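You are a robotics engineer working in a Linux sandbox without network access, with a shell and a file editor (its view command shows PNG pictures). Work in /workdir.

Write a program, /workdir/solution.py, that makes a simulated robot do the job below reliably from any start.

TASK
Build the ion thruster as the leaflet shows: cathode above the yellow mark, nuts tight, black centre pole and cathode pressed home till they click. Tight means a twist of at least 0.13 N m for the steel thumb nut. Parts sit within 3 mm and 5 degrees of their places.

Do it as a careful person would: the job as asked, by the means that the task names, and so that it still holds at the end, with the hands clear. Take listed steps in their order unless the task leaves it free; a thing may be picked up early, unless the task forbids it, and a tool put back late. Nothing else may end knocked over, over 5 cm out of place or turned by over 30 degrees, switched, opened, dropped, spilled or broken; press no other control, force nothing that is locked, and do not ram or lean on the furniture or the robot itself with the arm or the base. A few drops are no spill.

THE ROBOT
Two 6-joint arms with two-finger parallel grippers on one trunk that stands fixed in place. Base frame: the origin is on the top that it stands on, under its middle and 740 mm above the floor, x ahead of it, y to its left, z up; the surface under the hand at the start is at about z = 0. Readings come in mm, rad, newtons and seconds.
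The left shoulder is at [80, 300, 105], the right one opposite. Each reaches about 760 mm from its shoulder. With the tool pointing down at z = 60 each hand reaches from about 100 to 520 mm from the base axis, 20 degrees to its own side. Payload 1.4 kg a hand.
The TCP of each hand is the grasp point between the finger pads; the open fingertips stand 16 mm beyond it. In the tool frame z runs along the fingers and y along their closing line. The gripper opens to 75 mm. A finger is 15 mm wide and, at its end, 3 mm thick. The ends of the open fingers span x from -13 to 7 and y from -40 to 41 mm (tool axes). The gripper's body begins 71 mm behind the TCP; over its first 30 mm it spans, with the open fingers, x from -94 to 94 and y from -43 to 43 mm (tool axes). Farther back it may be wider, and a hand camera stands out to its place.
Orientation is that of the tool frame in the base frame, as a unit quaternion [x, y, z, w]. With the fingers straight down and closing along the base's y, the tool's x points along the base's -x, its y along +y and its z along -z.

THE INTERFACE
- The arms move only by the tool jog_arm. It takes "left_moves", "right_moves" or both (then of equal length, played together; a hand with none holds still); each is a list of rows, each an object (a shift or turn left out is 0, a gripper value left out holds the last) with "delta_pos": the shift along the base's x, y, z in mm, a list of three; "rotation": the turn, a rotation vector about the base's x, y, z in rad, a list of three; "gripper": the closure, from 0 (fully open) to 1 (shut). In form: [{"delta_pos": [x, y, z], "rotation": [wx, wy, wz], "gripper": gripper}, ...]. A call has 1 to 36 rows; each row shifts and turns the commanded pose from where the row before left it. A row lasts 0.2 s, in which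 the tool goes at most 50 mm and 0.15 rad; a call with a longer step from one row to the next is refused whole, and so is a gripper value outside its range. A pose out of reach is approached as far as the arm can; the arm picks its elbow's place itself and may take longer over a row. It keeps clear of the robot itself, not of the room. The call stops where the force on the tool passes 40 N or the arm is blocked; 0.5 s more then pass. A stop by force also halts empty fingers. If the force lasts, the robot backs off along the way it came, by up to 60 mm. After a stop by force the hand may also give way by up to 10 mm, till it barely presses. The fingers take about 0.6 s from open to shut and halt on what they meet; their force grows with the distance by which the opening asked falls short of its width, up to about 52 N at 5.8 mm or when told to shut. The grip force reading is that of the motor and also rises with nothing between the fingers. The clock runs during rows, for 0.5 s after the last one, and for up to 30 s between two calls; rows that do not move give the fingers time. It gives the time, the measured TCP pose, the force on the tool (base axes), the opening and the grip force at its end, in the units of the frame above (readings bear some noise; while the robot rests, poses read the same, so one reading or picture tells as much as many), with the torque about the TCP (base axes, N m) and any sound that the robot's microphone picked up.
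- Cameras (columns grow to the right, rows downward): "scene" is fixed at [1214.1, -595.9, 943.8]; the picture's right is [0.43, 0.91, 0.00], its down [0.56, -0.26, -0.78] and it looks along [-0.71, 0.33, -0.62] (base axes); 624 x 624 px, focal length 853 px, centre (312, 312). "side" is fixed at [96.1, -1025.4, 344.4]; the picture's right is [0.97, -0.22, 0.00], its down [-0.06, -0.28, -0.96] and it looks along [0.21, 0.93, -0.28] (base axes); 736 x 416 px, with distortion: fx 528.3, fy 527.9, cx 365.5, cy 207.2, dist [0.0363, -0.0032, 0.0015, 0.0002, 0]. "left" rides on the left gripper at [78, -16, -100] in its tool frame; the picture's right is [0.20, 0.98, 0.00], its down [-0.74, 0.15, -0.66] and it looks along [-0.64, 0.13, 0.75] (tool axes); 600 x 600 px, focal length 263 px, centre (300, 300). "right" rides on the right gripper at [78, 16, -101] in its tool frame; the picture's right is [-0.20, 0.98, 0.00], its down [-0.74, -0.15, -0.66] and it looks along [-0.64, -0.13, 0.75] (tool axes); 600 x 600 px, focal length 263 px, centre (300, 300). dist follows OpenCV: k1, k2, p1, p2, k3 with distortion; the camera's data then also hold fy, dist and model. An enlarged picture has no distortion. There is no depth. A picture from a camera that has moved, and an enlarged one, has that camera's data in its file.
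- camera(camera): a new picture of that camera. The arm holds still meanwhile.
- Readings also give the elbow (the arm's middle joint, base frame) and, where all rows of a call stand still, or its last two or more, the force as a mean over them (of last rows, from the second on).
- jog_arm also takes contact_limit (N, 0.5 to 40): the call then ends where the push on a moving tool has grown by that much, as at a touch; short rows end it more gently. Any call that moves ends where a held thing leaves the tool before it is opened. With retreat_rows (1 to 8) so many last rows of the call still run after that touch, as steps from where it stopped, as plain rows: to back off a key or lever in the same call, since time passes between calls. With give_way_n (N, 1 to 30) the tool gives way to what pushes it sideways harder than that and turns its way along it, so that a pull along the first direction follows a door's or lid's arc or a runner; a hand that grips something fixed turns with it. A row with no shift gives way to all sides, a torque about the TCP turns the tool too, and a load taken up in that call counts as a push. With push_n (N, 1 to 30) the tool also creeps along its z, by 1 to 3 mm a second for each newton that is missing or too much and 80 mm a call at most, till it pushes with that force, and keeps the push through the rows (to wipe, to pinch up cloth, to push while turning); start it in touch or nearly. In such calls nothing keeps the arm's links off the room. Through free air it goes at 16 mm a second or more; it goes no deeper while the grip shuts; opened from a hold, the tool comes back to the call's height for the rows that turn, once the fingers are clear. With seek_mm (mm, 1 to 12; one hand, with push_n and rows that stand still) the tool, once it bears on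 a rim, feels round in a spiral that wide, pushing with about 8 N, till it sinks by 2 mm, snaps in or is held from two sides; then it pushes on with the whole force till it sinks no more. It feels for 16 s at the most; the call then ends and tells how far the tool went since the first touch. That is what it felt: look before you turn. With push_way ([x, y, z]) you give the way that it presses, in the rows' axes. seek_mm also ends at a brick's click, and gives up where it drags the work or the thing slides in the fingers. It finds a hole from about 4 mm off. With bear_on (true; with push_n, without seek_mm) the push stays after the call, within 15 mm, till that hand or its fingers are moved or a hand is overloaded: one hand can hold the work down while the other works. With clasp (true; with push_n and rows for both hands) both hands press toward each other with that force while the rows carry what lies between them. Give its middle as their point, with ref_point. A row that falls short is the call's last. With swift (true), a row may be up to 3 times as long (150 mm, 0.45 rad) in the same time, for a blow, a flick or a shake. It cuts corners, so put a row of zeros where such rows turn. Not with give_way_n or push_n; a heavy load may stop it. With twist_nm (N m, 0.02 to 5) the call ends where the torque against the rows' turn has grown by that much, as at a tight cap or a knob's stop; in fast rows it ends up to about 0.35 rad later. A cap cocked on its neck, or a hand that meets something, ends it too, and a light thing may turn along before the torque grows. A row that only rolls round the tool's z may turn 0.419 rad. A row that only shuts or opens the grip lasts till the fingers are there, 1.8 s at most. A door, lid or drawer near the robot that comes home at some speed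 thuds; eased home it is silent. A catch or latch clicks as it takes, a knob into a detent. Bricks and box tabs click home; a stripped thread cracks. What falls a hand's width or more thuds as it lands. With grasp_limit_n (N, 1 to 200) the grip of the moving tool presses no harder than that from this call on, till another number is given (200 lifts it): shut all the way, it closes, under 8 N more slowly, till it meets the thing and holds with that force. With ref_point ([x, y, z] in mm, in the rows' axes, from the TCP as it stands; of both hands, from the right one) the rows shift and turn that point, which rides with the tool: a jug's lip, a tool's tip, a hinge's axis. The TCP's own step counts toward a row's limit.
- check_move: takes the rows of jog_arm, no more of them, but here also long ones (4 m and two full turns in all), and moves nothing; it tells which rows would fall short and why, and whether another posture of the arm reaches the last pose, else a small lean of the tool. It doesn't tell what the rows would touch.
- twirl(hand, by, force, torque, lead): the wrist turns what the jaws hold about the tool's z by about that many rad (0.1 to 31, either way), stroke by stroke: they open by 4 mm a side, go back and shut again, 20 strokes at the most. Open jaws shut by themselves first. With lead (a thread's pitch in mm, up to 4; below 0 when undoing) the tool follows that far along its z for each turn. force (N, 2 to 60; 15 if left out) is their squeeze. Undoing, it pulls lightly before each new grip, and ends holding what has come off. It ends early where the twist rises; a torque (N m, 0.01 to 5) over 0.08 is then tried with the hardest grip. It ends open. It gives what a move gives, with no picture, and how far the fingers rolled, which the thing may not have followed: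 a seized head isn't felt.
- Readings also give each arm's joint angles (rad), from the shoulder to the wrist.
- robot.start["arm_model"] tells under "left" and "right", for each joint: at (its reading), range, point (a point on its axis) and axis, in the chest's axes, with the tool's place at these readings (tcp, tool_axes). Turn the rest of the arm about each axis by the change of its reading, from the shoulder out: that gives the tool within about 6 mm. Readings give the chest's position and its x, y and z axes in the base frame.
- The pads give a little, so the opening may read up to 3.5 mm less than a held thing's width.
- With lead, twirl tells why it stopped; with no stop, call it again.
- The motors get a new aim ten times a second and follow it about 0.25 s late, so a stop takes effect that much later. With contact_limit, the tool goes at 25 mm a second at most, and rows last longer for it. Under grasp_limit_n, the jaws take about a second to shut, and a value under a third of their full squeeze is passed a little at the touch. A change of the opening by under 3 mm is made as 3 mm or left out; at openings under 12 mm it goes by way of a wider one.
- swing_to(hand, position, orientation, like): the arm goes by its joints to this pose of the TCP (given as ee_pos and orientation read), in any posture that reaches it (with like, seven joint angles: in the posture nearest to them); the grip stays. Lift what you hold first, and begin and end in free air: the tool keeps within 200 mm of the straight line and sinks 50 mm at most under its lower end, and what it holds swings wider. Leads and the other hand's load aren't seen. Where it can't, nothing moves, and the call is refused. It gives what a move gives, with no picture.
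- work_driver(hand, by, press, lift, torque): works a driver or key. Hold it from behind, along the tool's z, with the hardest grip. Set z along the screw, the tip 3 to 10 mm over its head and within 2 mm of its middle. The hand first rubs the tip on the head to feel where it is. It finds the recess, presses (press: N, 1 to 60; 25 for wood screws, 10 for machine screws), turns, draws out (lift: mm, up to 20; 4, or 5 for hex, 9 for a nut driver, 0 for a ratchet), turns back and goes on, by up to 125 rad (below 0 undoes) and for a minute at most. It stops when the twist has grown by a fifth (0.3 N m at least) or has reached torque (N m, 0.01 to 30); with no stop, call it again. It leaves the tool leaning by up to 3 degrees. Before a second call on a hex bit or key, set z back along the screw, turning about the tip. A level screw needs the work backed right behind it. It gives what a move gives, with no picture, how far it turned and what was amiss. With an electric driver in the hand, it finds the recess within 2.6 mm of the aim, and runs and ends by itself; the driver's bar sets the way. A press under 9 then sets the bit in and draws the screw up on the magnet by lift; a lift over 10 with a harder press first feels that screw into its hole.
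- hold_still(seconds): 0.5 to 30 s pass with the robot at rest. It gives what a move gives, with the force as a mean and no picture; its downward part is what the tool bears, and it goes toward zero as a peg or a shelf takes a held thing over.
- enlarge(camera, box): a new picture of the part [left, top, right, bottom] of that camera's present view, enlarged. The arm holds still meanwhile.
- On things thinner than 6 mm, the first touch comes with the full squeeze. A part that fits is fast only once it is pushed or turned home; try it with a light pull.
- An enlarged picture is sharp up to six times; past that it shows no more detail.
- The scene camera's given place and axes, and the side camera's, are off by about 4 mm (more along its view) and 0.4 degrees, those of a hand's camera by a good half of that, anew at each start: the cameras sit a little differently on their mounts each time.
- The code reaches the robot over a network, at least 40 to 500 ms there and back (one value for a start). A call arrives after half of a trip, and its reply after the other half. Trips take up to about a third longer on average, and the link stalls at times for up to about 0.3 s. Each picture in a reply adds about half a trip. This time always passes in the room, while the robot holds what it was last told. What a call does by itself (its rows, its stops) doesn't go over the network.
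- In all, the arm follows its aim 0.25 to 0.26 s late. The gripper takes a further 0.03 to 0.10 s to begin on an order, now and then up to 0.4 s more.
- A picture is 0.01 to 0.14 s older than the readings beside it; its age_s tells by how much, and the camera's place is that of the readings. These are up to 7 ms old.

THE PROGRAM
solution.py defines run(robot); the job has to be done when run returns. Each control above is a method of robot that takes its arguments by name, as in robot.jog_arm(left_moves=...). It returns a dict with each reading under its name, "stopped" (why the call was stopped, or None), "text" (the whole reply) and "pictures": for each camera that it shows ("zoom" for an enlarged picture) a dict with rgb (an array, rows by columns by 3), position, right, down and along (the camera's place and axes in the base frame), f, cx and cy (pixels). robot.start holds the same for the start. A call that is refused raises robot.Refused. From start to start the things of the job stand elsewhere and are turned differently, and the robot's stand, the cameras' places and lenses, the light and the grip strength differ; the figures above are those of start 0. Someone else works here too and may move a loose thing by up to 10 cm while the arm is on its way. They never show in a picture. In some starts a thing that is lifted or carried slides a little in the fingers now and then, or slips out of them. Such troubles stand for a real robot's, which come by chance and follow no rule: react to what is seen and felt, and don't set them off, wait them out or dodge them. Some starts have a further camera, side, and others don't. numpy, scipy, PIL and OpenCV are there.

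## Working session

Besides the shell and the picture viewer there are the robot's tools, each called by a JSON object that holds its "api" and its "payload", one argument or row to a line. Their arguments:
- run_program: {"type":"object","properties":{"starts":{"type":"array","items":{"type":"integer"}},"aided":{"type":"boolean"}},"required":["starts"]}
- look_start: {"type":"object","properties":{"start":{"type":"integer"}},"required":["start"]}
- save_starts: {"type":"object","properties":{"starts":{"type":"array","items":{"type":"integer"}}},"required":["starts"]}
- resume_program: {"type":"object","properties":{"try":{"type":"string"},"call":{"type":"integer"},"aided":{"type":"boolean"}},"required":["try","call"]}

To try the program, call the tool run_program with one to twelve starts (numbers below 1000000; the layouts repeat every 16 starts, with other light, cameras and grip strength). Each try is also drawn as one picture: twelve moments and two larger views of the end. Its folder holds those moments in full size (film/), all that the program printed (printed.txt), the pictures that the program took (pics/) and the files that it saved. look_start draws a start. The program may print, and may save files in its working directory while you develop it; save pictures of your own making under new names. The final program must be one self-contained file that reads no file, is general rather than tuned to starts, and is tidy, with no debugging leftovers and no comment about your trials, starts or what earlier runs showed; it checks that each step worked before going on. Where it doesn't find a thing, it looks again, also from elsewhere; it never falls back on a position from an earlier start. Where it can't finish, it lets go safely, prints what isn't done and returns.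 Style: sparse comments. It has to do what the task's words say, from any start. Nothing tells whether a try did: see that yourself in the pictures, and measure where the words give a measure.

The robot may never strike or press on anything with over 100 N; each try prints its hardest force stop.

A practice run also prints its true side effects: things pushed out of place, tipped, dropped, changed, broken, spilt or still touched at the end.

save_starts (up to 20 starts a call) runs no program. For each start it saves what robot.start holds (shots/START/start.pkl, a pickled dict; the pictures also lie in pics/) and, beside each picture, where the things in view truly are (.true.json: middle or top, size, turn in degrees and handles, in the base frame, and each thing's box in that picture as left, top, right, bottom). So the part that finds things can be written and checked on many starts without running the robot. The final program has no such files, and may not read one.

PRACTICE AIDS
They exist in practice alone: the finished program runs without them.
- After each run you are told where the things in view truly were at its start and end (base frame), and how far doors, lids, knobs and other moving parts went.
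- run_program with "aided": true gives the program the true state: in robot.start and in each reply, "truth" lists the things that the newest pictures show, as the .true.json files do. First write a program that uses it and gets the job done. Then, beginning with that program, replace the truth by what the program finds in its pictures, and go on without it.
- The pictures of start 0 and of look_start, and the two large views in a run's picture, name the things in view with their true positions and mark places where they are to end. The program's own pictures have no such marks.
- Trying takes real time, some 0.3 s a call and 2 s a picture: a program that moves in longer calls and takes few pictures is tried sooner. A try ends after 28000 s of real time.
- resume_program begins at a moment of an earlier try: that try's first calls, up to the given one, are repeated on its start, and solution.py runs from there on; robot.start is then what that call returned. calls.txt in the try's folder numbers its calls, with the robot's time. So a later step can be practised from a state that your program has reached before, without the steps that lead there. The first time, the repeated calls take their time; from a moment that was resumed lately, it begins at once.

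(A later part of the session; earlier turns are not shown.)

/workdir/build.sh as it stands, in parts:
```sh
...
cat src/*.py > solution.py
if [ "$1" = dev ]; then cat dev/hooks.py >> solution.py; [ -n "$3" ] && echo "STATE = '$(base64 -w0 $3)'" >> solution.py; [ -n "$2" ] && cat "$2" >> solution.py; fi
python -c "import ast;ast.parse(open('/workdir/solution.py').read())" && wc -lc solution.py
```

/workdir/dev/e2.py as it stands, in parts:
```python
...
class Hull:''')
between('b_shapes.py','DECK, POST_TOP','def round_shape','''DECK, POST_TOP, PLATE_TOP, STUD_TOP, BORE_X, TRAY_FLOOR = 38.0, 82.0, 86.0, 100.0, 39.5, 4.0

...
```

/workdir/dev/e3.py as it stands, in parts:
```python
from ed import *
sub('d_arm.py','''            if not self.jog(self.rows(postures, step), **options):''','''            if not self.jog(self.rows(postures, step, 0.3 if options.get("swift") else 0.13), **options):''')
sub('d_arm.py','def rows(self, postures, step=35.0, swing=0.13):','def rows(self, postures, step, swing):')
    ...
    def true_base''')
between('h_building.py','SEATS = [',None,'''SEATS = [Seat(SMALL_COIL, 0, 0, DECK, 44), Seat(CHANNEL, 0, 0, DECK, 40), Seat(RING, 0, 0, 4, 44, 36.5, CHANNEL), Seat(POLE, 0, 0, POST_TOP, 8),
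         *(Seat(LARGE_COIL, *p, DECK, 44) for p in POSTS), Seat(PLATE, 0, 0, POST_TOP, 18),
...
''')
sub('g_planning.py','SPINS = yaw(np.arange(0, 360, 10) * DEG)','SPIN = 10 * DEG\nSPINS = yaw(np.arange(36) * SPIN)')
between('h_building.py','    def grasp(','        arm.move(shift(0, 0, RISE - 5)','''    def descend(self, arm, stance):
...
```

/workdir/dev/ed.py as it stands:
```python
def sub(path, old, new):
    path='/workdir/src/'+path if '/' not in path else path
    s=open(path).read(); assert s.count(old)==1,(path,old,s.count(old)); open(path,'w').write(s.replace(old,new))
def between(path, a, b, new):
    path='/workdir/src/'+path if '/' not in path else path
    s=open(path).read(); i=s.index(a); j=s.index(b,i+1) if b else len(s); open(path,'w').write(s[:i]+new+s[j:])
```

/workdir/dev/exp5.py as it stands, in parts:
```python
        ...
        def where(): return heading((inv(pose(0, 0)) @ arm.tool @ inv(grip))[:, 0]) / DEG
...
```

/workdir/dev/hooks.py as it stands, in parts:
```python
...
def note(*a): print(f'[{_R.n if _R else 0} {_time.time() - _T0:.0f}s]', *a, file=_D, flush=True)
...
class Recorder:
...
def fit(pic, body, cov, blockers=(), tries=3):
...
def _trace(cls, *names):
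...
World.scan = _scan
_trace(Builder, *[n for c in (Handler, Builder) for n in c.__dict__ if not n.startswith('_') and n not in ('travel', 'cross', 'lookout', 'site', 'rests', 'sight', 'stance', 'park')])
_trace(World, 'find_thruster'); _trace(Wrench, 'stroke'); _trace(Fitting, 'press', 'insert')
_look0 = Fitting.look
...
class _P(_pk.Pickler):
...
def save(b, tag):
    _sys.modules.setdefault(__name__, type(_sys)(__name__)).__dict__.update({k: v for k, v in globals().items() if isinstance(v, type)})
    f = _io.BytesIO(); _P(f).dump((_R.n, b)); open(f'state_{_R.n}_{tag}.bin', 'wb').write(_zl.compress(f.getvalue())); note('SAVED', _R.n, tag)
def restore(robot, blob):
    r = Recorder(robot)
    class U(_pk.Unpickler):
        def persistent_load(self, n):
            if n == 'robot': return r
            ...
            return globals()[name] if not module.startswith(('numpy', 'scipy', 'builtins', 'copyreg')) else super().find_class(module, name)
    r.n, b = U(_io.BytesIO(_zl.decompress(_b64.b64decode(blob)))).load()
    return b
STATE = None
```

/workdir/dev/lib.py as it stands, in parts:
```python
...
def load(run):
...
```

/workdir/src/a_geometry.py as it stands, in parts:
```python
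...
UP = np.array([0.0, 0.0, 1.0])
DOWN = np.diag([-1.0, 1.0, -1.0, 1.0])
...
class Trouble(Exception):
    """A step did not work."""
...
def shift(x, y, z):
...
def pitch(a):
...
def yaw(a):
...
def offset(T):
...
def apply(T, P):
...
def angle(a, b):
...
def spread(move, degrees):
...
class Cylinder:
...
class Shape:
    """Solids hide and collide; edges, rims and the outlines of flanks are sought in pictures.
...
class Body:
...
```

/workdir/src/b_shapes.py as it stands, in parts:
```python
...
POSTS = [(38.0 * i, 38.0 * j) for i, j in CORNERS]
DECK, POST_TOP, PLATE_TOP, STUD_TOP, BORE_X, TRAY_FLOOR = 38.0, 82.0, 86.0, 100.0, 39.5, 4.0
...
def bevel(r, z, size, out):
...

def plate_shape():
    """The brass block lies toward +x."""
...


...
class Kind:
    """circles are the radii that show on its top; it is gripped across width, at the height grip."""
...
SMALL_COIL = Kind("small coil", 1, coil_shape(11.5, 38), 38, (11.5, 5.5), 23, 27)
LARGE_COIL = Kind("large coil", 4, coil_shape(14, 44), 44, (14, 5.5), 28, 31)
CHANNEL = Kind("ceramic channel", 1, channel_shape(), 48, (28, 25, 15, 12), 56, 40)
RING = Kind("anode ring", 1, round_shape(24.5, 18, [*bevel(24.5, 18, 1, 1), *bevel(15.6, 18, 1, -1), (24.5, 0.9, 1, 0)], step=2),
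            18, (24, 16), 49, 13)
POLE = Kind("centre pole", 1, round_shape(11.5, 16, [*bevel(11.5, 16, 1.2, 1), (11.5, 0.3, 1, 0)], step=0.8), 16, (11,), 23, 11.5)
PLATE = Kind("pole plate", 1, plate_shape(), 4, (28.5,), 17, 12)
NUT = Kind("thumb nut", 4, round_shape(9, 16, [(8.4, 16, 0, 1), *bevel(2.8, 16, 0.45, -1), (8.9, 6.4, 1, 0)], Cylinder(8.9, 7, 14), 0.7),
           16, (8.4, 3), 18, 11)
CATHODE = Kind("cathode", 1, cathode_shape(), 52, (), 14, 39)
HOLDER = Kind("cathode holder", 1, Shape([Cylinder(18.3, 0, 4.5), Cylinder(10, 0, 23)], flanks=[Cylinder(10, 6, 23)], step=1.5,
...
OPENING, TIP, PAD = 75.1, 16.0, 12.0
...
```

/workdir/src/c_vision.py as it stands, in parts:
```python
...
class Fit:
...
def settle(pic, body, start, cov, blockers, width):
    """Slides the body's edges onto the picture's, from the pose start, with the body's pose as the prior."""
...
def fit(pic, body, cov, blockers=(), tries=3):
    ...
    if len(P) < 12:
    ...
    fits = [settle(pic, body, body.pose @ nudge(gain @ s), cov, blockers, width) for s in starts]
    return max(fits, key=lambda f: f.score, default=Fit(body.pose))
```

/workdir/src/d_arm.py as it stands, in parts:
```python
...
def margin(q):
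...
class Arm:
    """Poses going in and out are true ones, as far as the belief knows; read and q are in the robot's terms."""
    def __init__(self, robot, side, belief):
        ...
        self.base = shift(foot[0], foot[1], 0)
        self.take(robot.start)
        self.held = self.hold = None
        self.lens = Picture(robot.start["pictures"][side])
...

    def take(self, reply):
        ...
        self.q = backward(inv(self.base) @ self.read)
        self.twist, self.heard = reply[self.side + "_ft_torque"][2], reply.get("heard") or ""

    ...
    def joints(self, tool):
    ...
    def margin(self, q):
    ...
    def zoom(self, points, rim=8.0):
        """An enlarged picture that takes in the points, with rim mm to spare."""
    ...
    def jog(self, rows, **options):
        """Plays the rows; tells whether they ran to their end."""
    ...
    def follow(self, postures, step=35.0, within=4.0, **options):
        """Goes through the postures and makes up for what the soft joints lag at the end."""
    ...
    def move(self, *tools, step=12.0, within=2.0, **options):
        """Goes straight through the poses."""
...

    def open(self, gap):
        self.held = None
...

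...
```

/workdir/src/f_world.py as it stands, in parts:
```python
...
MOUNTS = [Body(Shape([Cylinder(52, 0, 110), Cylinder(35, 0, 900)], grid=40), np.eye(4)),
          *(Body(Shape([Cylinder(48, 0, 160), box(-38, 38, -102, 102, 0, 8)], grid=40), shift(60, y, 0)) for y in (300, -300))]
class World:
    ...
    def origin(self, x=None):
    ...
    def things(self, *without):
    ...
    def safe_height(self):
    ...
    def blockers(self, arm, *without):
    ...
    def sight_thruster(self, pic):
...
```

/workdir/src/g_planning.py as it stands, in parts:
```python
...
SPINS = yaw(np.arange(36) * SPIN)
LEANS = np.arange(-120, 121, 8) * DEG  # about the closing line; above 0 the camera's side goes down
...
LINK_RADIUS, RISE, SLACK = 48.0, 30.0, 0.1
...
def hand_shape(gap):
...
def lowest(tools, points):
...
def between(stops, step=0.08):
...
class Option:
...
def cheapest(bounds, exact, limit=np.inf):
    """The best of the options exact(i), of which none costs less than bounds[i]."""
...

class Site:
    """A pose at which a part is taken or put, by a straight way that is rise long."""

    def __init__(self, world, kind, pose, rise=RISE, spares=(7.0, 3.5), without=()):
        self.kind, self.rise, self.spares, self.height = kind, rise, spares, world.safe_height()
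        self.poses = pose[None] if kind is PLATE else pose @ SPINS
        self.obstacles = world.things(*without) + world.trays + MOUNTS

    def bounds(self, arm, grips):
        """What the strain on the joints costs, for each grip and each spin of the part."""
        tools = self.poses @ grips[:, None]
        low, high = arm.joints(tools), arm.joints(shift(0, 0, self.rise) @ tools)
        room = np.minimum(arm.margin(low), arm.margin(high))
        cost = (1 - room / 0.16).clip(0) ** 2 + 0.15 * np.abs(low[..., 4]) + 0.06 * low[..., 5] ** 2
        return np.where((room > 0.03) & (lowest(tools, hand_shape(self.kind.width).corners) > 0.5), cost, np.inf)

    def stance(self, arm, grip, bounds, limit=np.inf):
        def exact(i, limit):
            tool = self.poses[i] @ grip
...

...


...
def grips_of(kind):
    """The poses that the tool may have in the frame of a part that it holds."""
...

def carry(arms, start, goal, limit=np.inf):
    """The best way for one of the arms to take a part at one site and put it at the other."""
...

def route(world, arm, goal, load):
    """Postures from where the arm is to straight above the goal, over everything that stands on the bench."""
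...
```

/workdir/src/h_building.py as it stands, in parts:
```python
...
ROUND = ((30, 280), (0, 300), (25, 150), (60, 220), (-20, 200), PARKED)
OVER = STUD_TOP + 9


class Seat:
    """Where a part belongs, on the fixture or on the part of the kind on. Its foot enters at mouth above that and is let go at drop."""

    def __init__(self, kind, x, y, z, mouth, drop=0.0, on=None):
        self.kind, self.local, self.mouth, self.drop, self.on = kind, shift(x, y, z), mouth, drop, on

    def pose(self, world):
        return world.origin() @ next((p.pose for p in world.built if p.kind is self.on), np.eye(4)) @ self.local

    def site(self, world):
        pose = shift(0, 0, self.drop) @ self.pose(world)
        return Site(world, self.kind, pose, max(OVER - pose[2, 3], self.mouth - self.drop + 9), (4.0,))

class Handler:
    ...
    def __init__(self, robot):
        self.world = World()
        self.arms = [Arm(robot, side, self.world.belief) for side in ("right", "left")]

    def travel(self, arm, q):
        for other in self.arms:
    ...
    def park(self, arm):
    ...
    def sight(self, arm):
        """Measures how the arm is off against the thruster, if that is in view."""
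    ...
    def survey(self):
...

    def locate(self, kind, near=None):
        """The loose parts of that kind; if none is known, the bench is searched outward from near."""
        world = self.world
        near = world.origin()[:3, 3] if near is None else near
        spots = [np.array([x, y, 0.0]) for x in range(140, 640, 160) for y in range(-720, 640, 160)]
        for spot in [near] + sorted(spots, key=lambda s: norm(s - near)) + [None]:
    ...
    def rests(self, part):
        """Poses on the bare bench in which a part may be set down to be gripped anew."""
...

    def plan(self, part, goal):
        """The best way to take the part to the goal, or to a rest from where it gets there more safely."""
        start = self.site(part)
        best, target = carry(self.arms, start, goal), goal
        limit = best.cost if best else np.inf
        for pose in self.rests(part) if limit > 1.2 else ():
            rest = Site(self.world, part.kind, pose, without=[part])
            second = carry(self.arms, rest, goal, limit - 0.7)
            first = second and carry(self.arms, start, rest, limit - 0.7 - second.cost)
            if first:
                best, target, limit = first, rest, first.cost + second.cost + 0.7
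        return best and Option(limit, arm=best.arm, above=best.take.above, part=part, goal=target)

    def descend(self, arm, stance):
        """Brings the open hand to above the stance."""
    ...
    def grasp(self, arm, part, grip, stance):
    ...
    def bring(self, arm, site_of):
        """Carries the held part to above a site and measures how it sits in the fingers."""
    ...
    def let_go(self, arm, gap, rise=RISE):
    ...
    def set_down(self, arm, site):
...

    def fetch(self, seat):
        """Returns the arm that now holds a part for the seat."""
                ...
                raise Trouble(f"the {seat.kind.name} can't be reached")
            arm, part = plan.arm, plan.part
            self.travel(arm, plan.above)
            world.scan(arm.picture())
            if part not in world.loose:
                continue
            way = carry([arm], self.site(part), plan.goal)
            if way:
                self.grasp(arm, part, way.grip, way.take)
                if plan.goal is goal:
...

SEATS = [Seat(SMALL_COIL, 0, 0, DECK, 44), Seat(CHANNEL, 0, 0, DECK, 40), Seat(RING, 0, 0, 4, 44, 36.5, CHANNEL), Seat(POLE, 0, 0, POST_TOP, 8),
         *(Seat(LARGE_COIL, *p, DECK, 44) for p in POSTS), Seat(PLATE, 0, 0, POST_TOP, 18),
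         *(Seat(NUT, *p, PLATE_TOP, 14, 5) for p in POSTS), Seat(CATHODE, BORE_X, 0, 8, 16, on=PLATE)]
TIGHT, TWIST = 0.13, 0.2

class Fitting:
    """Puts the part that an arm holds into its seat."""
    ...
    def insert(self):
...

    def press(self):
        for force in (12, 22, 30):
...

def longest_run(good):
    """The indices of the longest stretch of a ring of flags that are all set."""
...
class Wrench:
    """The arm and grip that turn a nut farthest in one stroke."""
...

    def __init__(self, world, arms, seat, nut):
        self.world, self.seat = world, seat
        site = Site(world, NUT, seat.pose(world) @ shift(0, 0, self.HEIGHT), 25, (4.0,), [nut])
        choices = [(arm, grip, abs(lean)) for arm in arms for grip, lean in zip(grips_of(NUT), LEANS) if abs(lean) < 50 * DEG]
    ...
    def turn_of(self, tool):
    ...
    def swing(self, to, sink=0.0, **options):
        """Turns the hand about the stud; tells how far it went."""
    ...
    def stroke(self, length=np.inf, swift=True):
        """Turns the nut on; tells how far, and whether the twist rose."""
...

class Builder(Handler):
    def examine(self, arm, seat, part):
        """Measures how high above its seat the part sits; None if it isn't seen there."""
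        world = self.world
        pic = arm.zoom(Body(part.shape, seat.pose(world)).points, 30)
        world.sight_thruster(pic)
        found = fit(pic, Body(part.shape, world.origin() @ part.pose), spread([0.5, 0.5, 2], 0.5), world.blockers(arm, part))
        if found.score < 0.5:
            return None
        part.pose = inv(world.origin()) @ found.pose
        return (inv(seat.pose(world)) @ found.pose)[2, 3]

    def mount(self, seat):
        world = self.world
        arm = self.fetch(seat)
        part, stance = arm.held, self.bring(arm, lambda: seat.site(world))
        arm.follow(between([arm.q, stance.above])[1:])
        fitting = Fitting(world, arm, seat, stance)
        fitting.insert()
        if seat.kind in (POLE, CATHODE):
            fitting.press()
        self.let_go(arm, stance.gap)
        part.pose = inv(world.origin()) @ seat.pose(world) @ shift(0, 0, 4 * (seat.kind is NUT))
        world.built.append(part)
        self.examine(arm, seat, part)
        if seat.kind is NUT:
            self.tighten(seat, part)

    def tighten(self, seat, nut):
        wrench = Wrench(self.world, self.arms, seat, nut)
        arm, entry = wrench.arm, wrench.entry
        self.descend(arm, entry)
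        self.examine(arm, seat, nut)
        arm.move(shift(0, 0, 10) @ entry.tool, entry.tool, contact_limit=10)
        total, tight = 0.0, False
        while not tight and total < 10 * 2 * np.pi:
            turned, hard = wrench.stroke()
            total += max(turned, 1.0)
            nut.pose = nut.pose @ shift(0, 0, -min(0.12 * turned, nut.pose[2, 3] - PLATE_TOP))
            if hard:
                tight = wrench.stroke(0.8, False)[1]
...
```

```bash
cd /workdir/dev && mkdir -p ../bak && cp -r ../src ../bak/src_019 && cat > e4.py <<'E'
from ed import *
sub('c_vision.py','''    return max(fits, key=lambda f: f.score, default=Fit(body.pose))
''','''    best = max(fits, key=lambda f: f.score, default=Fit(body.pose))
    if tries > 1 and 0.4 < best.score < 0.85:  # edges that lie close together mislead as to the distance
        fits = [settle(pic, body, shift(*s * (body.middle - pic.eye)) @ best.pose, cov, blockers, 2.0) for s in (-0.02, 0.02)]
        best = max(best, *fits, key=lambda f: f.score)
    return best
''')
between('b_shapes.py','NUT = Kind(','CATHODE = Kind(','''NUT = Kind("thumb nut", 4, nut_shape(), 16, (8.4, 3), 18, 11)
''')
sub('b_shapes.py','def plate_shape():','''def nut_shape():
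    rims = [(8.4, 16, 0, 1), *bevel(2.8, 16, 0.45, -1), (8.75, 6.3, 1, 0), (6, 0, 1, 0)]
    return Shape([Cylinder(8.7, 6.4, 15.5), Cylinder(6, 0, 7)], rims=rims, flanks=[Cylinder(8.9, 7, 14), Cylinder(6, 0, 6)], step=0.7)


def plate_shape():''')
between('g_planning.py','class Site:','    def stance(','''class Site:
    """A pose at which a part is taken or put, by a straight way that is rise long. fussy weighs the tool's slant."""

    def __init__(self, world, kind, pose, rise=RISE, spares=(7.0, 3.5), without=(), fussy=0.0):
        self.kind, self.rise, self.spares, self.fussy, self.height = kind, rise, spares, fussy, world.safe_height()
        self.poses = pose[None] if kind is PLATE else pose @ SPINS
        self.obstacles = world.things(*without) + world.trays + MOUNTS

    def bounds(self, arm, grips):
        """What the slant and the strain on the joints cost, for each grip and each spin of the part."""
        tools = self.poses @ grips[:, None]
        low, high = arm.joints(tools), arm.joints(shift(0, 0, self.rise) @ tools)
        room, slant = np.minimum(arm.margin(low), arm.margin(high)), angle(tools[..., :3, 2], -UP)
        cost = (1 - room / 0.16).clip(0) ** 2 + 0.15 * np.abs(low[..., 4]) + 0.06 * low[..., 5] ** 2
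        cost += 0.15 * slant + self.fussy * (0.5 * slant + 2 * slant ** 2)
        return np.where((room > 0.03) & (lowest(tools, hand_shape(self.kind.width).corners) > 0.5), cost, np.inf)

''')
between('g_planning.py','def carry(','def route(','''def pokes_at(kind):
    """The same for a push on its top with the lower edge of the shut fingertips."""
    edge = 0.6 + 5 * np.sign(LEANS)
    return shift(0, 0, kind.height) @ pitch(-LEANS) @ DOWN @ shift(-edge, 0, -TIP)


def serve(arms, grips, sites, limit=np.inf):
    """The arm and grip that serve all the sites best, with a stance for each."""
    tables = [[site.bounds(arm, grips) for site in sites] for arm in arms]
    least = np.array([[t.min(1) for t in table] for table in tables])

    def exact(i, limit):
        (a, k), cost, stances = divmod(i, len(grips)), 0.0, []
        for n, site in enumerate(sites):
            stances.append(site.stance(arms[a], grips[k], tables[a][n][k], limit - cost - least[a, n + 1:, k].sum()))
            if not stances[-1]:
                return None
            cost += stances[-1].cost
        return Option(cost, arm=arms[a], grip=grips[k], stance=stances[0])

    return cheapest(least.sum(1).ravel(), exact, limit)


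''')
between('h_building.py','    def plan(','    def descend(','''    def plan(self, part, goal):
        """The best way to take the part to the goal, or to a rest from where it gets there more safely."""
        start, grips = self.site(part), grips_of(part.kind)
        best, target = serve(self.arms, grips, [start, goal]), goal
        limit = best.cost if best else np.inf
        for pose in self.rests(part) if limit > 1.3 else ():
            rest = Site(self.world, part.kind, pose, without=[part])
            second = serve(self.arms, grips, [rest, goal], limit - RELAY)
            first = second and serve(self.arms, grips, [start, rest], limit - RELAY - second.cost)
            if first:
                best, target, limit = first, rest, first.cost + second.cost + RELAY
        return best and Option(limit, arm=best.arm, above=best.stance.above, part=part, goal=target)

''')
sub('h_building.py','OVER = STUD_TOP + 9','OVER, RELAY = STUD_TOP + 9, 0.7')
sub('h_building.py','''            way = carry([arm], self.site(part), plan.goal)
            if way:
                self.grasp(arm, part, way.grip, way.take)''','''            way = serve([arm], grips_of(part.kind), [self.site(part), plan.goal])
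            if way:
                self.grasp(arm, part, way.grip, way.stance)''')
sub('h_building.py','''self.mouth - self.drop + 9), (4.0,))''','''self.mouth - self.drop + 9), (4.0,),
                    fussy=0.15 if self.kind is CATHODE else 1.0)''')
sub('h_building.py','''        self.arms = [Arm(robot, side, self.world.belief) for side in ("right", "left")]
''','''        self.arms = [Arm(robot, side, self.world.belief) for side in ("right", "left")]
        self.last_seen = {}
''')
sub('h_building.py','''    def locate(self, kind, near=None):
        """The loose parts of that kind; if none is known, the bench is searched outward from near."""
        world = self.world
        near = world.origin()[:3, 3] if near is None else near
''','''    def locate(self, kind):
        """The loose parts of that kind; if none is known, the bench is searched outward from where one was last."""
        world = self.world
        near = self.last_seen.get(kind, world.origin()[:3, 3]) * [1, 1, 0]
''')
sub('h_building.py','''            arm, part = plan.arm, plan.part
''','''            arm, part = plan.arm, plan.part
            self.last_seen[part.kind] = part.middle
''')
between('h_building.py','    def press(self):','def longest_run','''
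''')
between('h_building.py','class Builder(',None,'''class Builder(Handler):
    def examine(self, arm, seat):
        """How high above its seat a part shows there; None if it doesn't."""
        world, part = self.world, seat.part
        pic = arm.zoom(Body(seat.kind.shape, seat.pose(world)).points, 30)
        world.sight_thruster(pic)
        body = Body(seat.kind.shape, world.origin() @ part.pose)
        found = fit(pic, body, spread([0.5, 0.5, 1.5], 0.5), world.blockers(arm, part))
        if found.score < 0.5:
            return None
        off = offset(inv(seat.pose(world)) @ found.pose)
        if seat.kind in (CHANNEL, PLATE):
            part.pose = seat.local @ shift(*off[:2], 0) @ yaw(off[5])
        return off[2]

    def mount(self, seat):
        world = self.world
        arm = self.fetch(seat)
        part = arm.held
        try:
            stance = self.bring(arm, lambda: seat.site(world))
            arm.follow(between([arm.q, stance.above])[1:])
            arm.heard.clear()
            Fitting(world, arm, seat, stance).insert()
            self.let_go(arm, stance.gap)
        except Lost:
            if norm((part.pose - seat.pose(world))[:2, 3]) > 8:
                raise
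            self.let_go(arm, seat.kind.width + 8)
        part.pose = inv(world.origin()) @ seat.pose(world) @ shift(0, 0, seat.proud)
        seat.part, seat.clicked = part, "snap" in arm.heard
        world.built.append(part)
        height = self.examine(arm, seat)
        if height is None or height > seat.proud + 2.5:
            world.built.remove(part)
            self.last_seen[part.kind] = seat.pose(world)[:3, 3]
            raise Trouble(f"the {part.kind.name} is not in its place")

    def press(self, seat):
        world, kind = self.world, seat.kind
        site = Site(world, kind, seat.pose(world) @ shift(0, 0, seat.proud), 22, (-kind.width / 2,), [seat.part], 1.0)
        way = serve(self.arms, pokes_at(kind), [site])
        if not way:
            raise Trouble(f"the {kind.name} can't be reached from above")
        arm, poke = way.arm, inv(site.poses[0]) @ way.stance.tool
        self.descend(arm, way.stance)
        for height in (12, 3):
            self.sight(arm)
            arm.move(seat.pose(world) @ shift(0, 0, seat.proud + height) @ poke, contact_limit=10)
        arm.heard.clear()
        for force in (14, 23, 30):
            arm.jog([{}] * 8, push_n=force, push_way=[0, 0, -1])
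            seat.clicked |= "snap" in arm.heard
            if seat.clicked:
                break
        arm.move(way.stance.tool @ inv(way.stance.pose) @ shift(0, 0, 22) @ way.stance.pose if False else shift(0, 0, 22) @ way.stance.tool)
        if not seat.clicked:
            raise Trouble(f"the {kind.name} did not click")
        seat.part.pose = inv(world.origin()) @ seat.pose(world)

    def tighten(self, seat):
        wrench = Wrench(self.world, self.arms, seat)
        arm, entry = wrench.arm, wrench.entry
        self.descend(arm, entry)
        self.sight(arm)
        arm.move(shift(0, 0, 10) @ entry.tool, entry.tool, contact_limit=10)
        total, tight = 0.0, False
        try:
            while not tight and total < 8 * 2 * np.pi:
                turned, hard = wrench.stroke()
                total += max(turned, 1.0)
                tight = hard and wrench.stroke(0.8, False)[1]
        finally:
            arm.open(wrench.GAP)
            wrench.swing(wrench.turn_of(entry.tool), swift=True)
            arm.move(shift(0, 0, 25) @ entry.tool)
        seat.part.pose = seat.local
        height = self.examine(arm, seat)
        if not tight or height is None or height > 1.8:
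            raise Trouble("a nut is not tight")

    def recover(self):
        """Frees the hands after a step that went wrong."""
        for arm in self.arms:
            arm.rise(self.world.safe_height())
            if arm.held:
                self.put_aside(arm)

    def persist(self, step, *args):
        for left in reversed(range(6)):
            try:
                return step(*args)
            except Trouble as trouble:
                if isinstance(trouble, Lost):
                    self.last_seen[trouble.part.kind] = trouble.part.middle
                if not left:
                    raise
                self.recover()

    def steps(self):
        for seat in SEATS:
            yield self.mount, seat
            if seat.kind in (POLE, CATHODE):
                yield self.press, seat
            if seat.kind is NUT:
                yield self.tighten, seat
''')
sub('h_building.py','way.stance.tool @ inv(way.stance.pose) @ shift(0, 0, 22) @ way.stance.pose if False else ','')
sub('h_building.py','''    def __init__(self, world, arms, seat, nut):
        self.world, self.seat = world, seat
        site = Site(world, NUT, seat.pose(world) @ shift(0, 0, self.HEIGHT), 25, (4.0,), [nut])''','''    def __init__(self, world, arms, seat):
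        self.world, self.seat = world, seat
        site = Site(world, NUT, seat.pose(world) @ shift(0, 0, self.HEIGHT), 25, (4.0,), [seat.part])''')
between('h_building.py','class Seat:','    def pose(','''class Seat:
    """Where a part belongs, on the fixture or on the part of the kind on.

    Above that, the part's foot enters at mouth, is let go at drop and stays at proud till it is pressed or turned home.
    """

    def __init__(self, kind, place, mouth, drop=0.0, proud=0.0, on=None):
        self.kind, self.local, self.on = kind, shift(*place), on
        self.mouth, self.drop, self.proud = mouth, drop, proud
        self.part, self.clicked = None, False

''')
between('h_building.py','SEATS = [','TIGHT, TWIST','''SEATS = [Seat(SMALL_COIL, (0, 0, DECK), 44),
         Seat(CHANNEL, (0, 0, DECK), 40),
         Seat(RING, (0, 0, 4), 44, 36.5, on=CHANNEL),
         Seat(POLE, (0, 0, POST_TOP), 8, 1.5, 1.5),
         *(Seat(LARGE_COIL, (*p, DECK), 44) for p in POSTS),
         Seat(PLATE, (0, 0, POST_TOP), 18),
         *(Seat(NUT, (*p, PLATE_TOP), 14, 5, 4) for p in POSTS),
         Seat(CATHODE, (BORE_X, 0, 8), 16, 2, 1.5, on=PLATE)]
''')
sub('h_building.py','''    def fetch(self, seat):''','''    def put_aside(self, arm):
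        grip = inv(arm.hold)[None]
        sites = [Site(self.world, arm.held.kind, pose) for pose in self.rests(arm.held)]
        site = next((s for s in sites if serve([arm], grip, [s])), None)
        if not site:
            raise Trouble(f"there is no place to put the {arm.held.kind.name} down")
        self.set_down(arm, site)

    def fetch(self, seat):''')
sub('d_arm.py','''        self.twist, self.heard = reply[self.side + "_ft_torque"][2], reply.get("heard") or ""''','''        self.twist = reply[self.side + "_ft_torque"][2]
        self.heard += str(reply.get("heard") or "").replace(",", " ").split()''')
sub('d_arm.py','''        self.take(robot.start)
        self.held = self.hold = None''','''        self.held, self.hold, self.heard = None, None, []
        self.take(robot.start)''')
sub('d_arm.py','''    def open(self, gap):''','''    def rise(self, height):
        """Goes straight up, as far as it can, till the fingertips and their load are at that height."""
        low = (self.tool @ [0, 0, TIP, 1])[2]
        if self.held:
            low = min(low, apply(self.tool @ self.hold, self.held.shape.corners)[:, 2].min())
        way = self.joints(shift(0, 0, np.arange(5, max(6, height - low), 5)) @ self.tool)
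        way = way[np.cumprod(self.margin(way) > 0.02) > 0]
        if len(way) > 1:
            self.follow(way)

    def open(self, gap):''')
s=open('hooks.py').read()
s=s.replace("_trace(Fitting, 'press', 'insert')","_trace(Fitting, 'insert')").replace("'stance', 'park')","'stance', 'park', 'steps', 'persist', 'descend', 'let_go')")
s=s.replace("_P(f).dump((_R.n, b))","_P(f).dump((_R.n, b, [(s.part, s.clicked) for s in SEATS]))").replace("""    r.n, b = U(_io.BytesIO(_zl.decompress(_b64.b64decode(blob)))).load()
""","""    r.n, b, seats = U(_io.BytesIO(_zl.decompress(_b64.b64decode(blob)))).load()
    for s, v in zip(SEATS, seats): s.part, s.clicked = v
""")
open('hooks.py','w').write(s)
E
python e4.py && cd .. && cat > dev/full.py <<'E'
def run(robot):
    try:
        if STATE: b = restore(robot, STATE)
        else:
            b = Builder(Recorder(robot)); b.done = 0; b.survey(); save(b, 'survey')
        for step, seat in list(b.steps())[b.done:]:
            b.persist(step, seat); b.done += 1
            save(b, f's{b.done}')
        for arm in b.arms: b.park(arm)
        print('DONE')
    except Exception:
        note(_tb.format_exc()); print(_tb.format_exc()[-120:])
E
./build.sh dev dev/full.py
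```

```text
 1895 87817 solution.py
```

{"api": "run_program", "payload": {
  "starts": [1,2,3]
}}

```text
start 1: the program ran to its end; ended at 86 s after 66 calls; force stops 0; side effects: none; picture: runs/020_start1/film.png
truly, at the start (base frame, mm): small coil middle [235.0, 80.0, 23.0], turned -32.0 degrees; ceramic channel middle [418.0, -337.0, 28.0], turned -68.0 degrees; anode ring middle [542.0, -281.0, 13.0], turned -68.0 degrees; large coil middle [171.0, 120.0, 26.0], turned -32.0 degrees; large coil middle [298.0, 40.0, 26.0], turned -32.0 degrees; large coil middle [241.0, 165.0, 26.0], turned -32.0 degrees; large coil middle [309.0, 122.0, 26.0], turned -32.0 degrees; pole plate middle [571.0, -402.0, 16.0], turned -68.0 degrees; steel thumb nut middle [127.0, 56.0, 12.0], turned -32.0 degrees; steel thumb nut middle [171.0, 28.0, 12.0], turned -32.0 degrees; steel thumb nut middle [215.0, 0.0, 12.0], turned -32.0 degrees; steel thumb nut middle [259.0, -28.0, 12.0], turned -32.0 degrees; centre pole middle [445.0, -415.0, 12.0], turned -68.0 degrees; hollow cathode middle [622.0, -289.0, 12.0], turned -14.0 degrees; blue kit tray middle [508.0, -379.0, 6.0], turned -68.0 degrees; cathode holder middle [470.0, -478.0, 16.0], turned -68.0 degrees
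truly, at the end (base frame, mm): small coil middle [235.0, 80.0, 23.0], turned -32.0 degrees; ceramic channel middle [418.0, -337.0, 28.0], turned -68.0 degrees; anode ring middle [542.0, -281.0, 13.0], turned -68.0 degrees; large coil middle [171.0, 120.0, 26.0], turned -32.0 degrees; large coil middle [298.0, 40.0, 26.0], turned -32.0 degrees; large coil middle [241.0, 165.0, 26.0], turned -32.0 degrees; large coil middle [309.0, 122.0, 26.0], turned -32.0 degrees; pole plate middle [571.0, -402.0, 16.0], turned -68.0 degrees; steel thumb nut middle [127.0, 56.0, 12.0], turned -32.0 degrees; steel thumb nut middle [171.0, 28.0, 12.0], turned -32.0 degrees; steel thumb nut middle [215.0, 0.0, 12.0], turned -32.0 degrees; steel thumb nut middle [259.0, -28.0, 12.0], turned -32.0 degrees; centre pole middle [445.0, -415.0, 12.0], turned -68.0 degrees; hollow cathode middle [622.0, -289.0, 12.0], turned -14.0 degrees; cathode holder middle [470.0, -478.0, 16.0], turned -68.0 degrees; blue kit tray middle [508.0, -379.0, 6.0], turned -68.0 degrees
ine 1387, in take_bearings
    raise Trouble("the fixture was not found")
<run_path>.Trouble: the fixture was not found

start 2: the program ran to its end; ended at 76 s after 48 calls; force stops 0; side effects: none; picture: runs/020_start2/film.png
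truly, at the start (base frame, mm): small coil middle [245.0, -69.0, 23.0], turned -66.0 degrees; ceramic channel middle [366.0, -485.0, 28.0], turned -83.0 degrees; anode ring middle [501.0, -461.0, 13.0], turned -83.0 degrees; large coil middle [215.0, 0.0, 26.0], turned -66.0 degrees; large coil middle [275.0, -137.0, 26.0], turned -66.0 degrees; large coil middle [297.0, -2.0, 26.0], turned -66.0 degrees; large coil middle [330.0, -75.0, 26.0], turned -66.0 degrees; pole plate middle [498.0, -586.0, 16.0], turned -83.0 degrees; steel thumb nut middle [142.0, -29.0, 12.0], turned -66.0 degrees; steel thumb nut middle [163.0, -76.0, 12.0], turned -66.0 degrees; steel thumb nut middle [184.0, -124.0, 12.0], turned -66.0 degrees; steel thumb nut middle [205.0, -171.0, 12.0], turned -66.0 degrees; centre pole middle [373.0, -567.0, 12.0], turned -83.0 degrees; hollow cathode middle [366.0, -653.0, 12.0], turned 49.0 degrees; cathode holder middle [383.0, -633.0, 16.0], turned -83.0 degrees; blue kit tray middle [443.0, -548.0, 6.0], turned -83.0 degrees
truly, at the end (base frame, mm): small coil middle [245.0, -69.0, 23.0], turned -66.0 degrees; ceramic channel middle [366.0, -485.0, 28.0], turned -83.0 degrees; anode ring middle [501.0, -461.0, 13.0], turned -83.0 degrees; large coil middle [215.0, 0.0, 26.0], turned -66.0 degrees; large coil middle [275.0, -137.0, 26.0], turned -66.0 degrees; large coil middle [297.0, -2.0, 26.0], turned -66.0 degrees; large coil middle [330.0, -75.0, 26.0], turned -66.0 degrees; pole plate middle [498.0, -586.0, 16.0], turned -83.0 degrees; steel thumb nut middle [142.0, -29.0, 12.0], turned -66.0 degrees; steel thumb nut middle [163.0, -76.0, 12.0], turned -66.0 degrees; steel thumb nut middle [184.0, -124.0, 12.0], turned -66.0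 degrees; steel thumb nut middle [205.0, -171.0, 12.0], turned -66.0 degrees; centre pole middle [373.0, -567.0, 12.0], turned -83.0 degrees; hollow cathode middle [366.0, -653.0, 12.0], turned 49.0 degrees; cathode holder middle [383.0, -633.0, 16.0], turned -83.0 degrees; blue kit tray middle [443.0, -548.0, 6.0], turned -83.0 degrees
ine 1387, in take_bearings
    raise Trouble("the fixture was not found")
<run_path>.Trouble: the fixture was not found

start 3: the program ran to its end; ended at 1911 s after 1149 calls; force stops 0; side effects: none; picture: runs/020_start3/film.png
truly, at the start (base frame, mm): small coil middle [406.0, 188.0, 23.0], turned -92.0 degrees; ceramic channel middle [240.0, -222.0, 28.0], turned -97.0 degrees; anode ring middle [375.0, -233.0, 13.0], turned -97.0 degrees; large coil middle [409.0, 263.0, 26.0], turned -92.0 degrees; large coil middle [403.0, 113.0, 26.0], turned -92.0 degrees; large coil middle [483.0, 225.0, 26.0], turned -92.0 degrees; large coil middle [479.0, 145.0, 26.0], turned -92.0 degrees; pole plate middle [343.0, -352.0, 16.0], turned -97.0 degrees; steel thumb nut middle [331.0, 270.0, 12.0], turned -92.0 degrees; steel thumb nut middle [329.0, 218.0, 12.0], turned -92.0 degrees; steel thumb nut middle [327.0, 166.0, 12.0], turned -92.0 degrees; steel thumb nut middle [325.0, 114.0, 12.0], turned -92.0 degrees; centre pole middle [226.0, -303.0, 12.0], turned -97.0 degrees; hollow cathode middle [272.0, -137.0, 8.0], turned -82.0 degrees; blue kit tray middle [298.0, -302.0, 6.0], turned -97.0 degrees; black kit tray middle [406.0, 188.0, 6.0], turned -92.0 degrees
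truly, at the end (base frame, mm): small coil middle [357.0, -49.0, 57.0], turned 48.0 degrees; ceramic channel middle [357.0, -49.0, 62.0], turned -82.0 degrees; anode ring middle [358.0, -50.0, 51.0], turned -72.0 degrees; large coil middle [322.0, -8.0, 60.0], turned -137.0 degrees; large coil middle [392.0, -90.0, 60.0], turned -117.0 degrees; large coil middle [415.0, 335.0, 20.0], turned 67.0 degrees; large coil middle [398.0, -14.0, 60.0], turned -87.0 degrees; pole plate middle [343.0, -352.0, 16.0], turned -97.0 degrees; steel thumb nut middle [331.0, 270.0, 12.0], turned -92.0 degrees; steel thumb nut middle [329.0, 218.0, 12.0], turned -92.0 degrees; steel thumb nut middle [327.0, 166.0, 12.0], turned -92.0 degrees; steel thumb nut middle [325.0, 114.0, 12.0], turned -92.0 degrees; centre pole middle [357.0, -49.0, 90.0], turned -31.0 degrees; hollow cathode middle [272.0, -137.0, 8.0], turned -82.0 degrees; cathode holder middle [218.0, -371.0, 16.0], turned -97.0 degrees; black kit tray middle [406.0, 188.0, 6.0], turned -92.0 degrees
on.py", line 1417, in locate
    raise Trouble(f"no {kind.name} was found")
<run_path>.Trouble: no large coil was found
```

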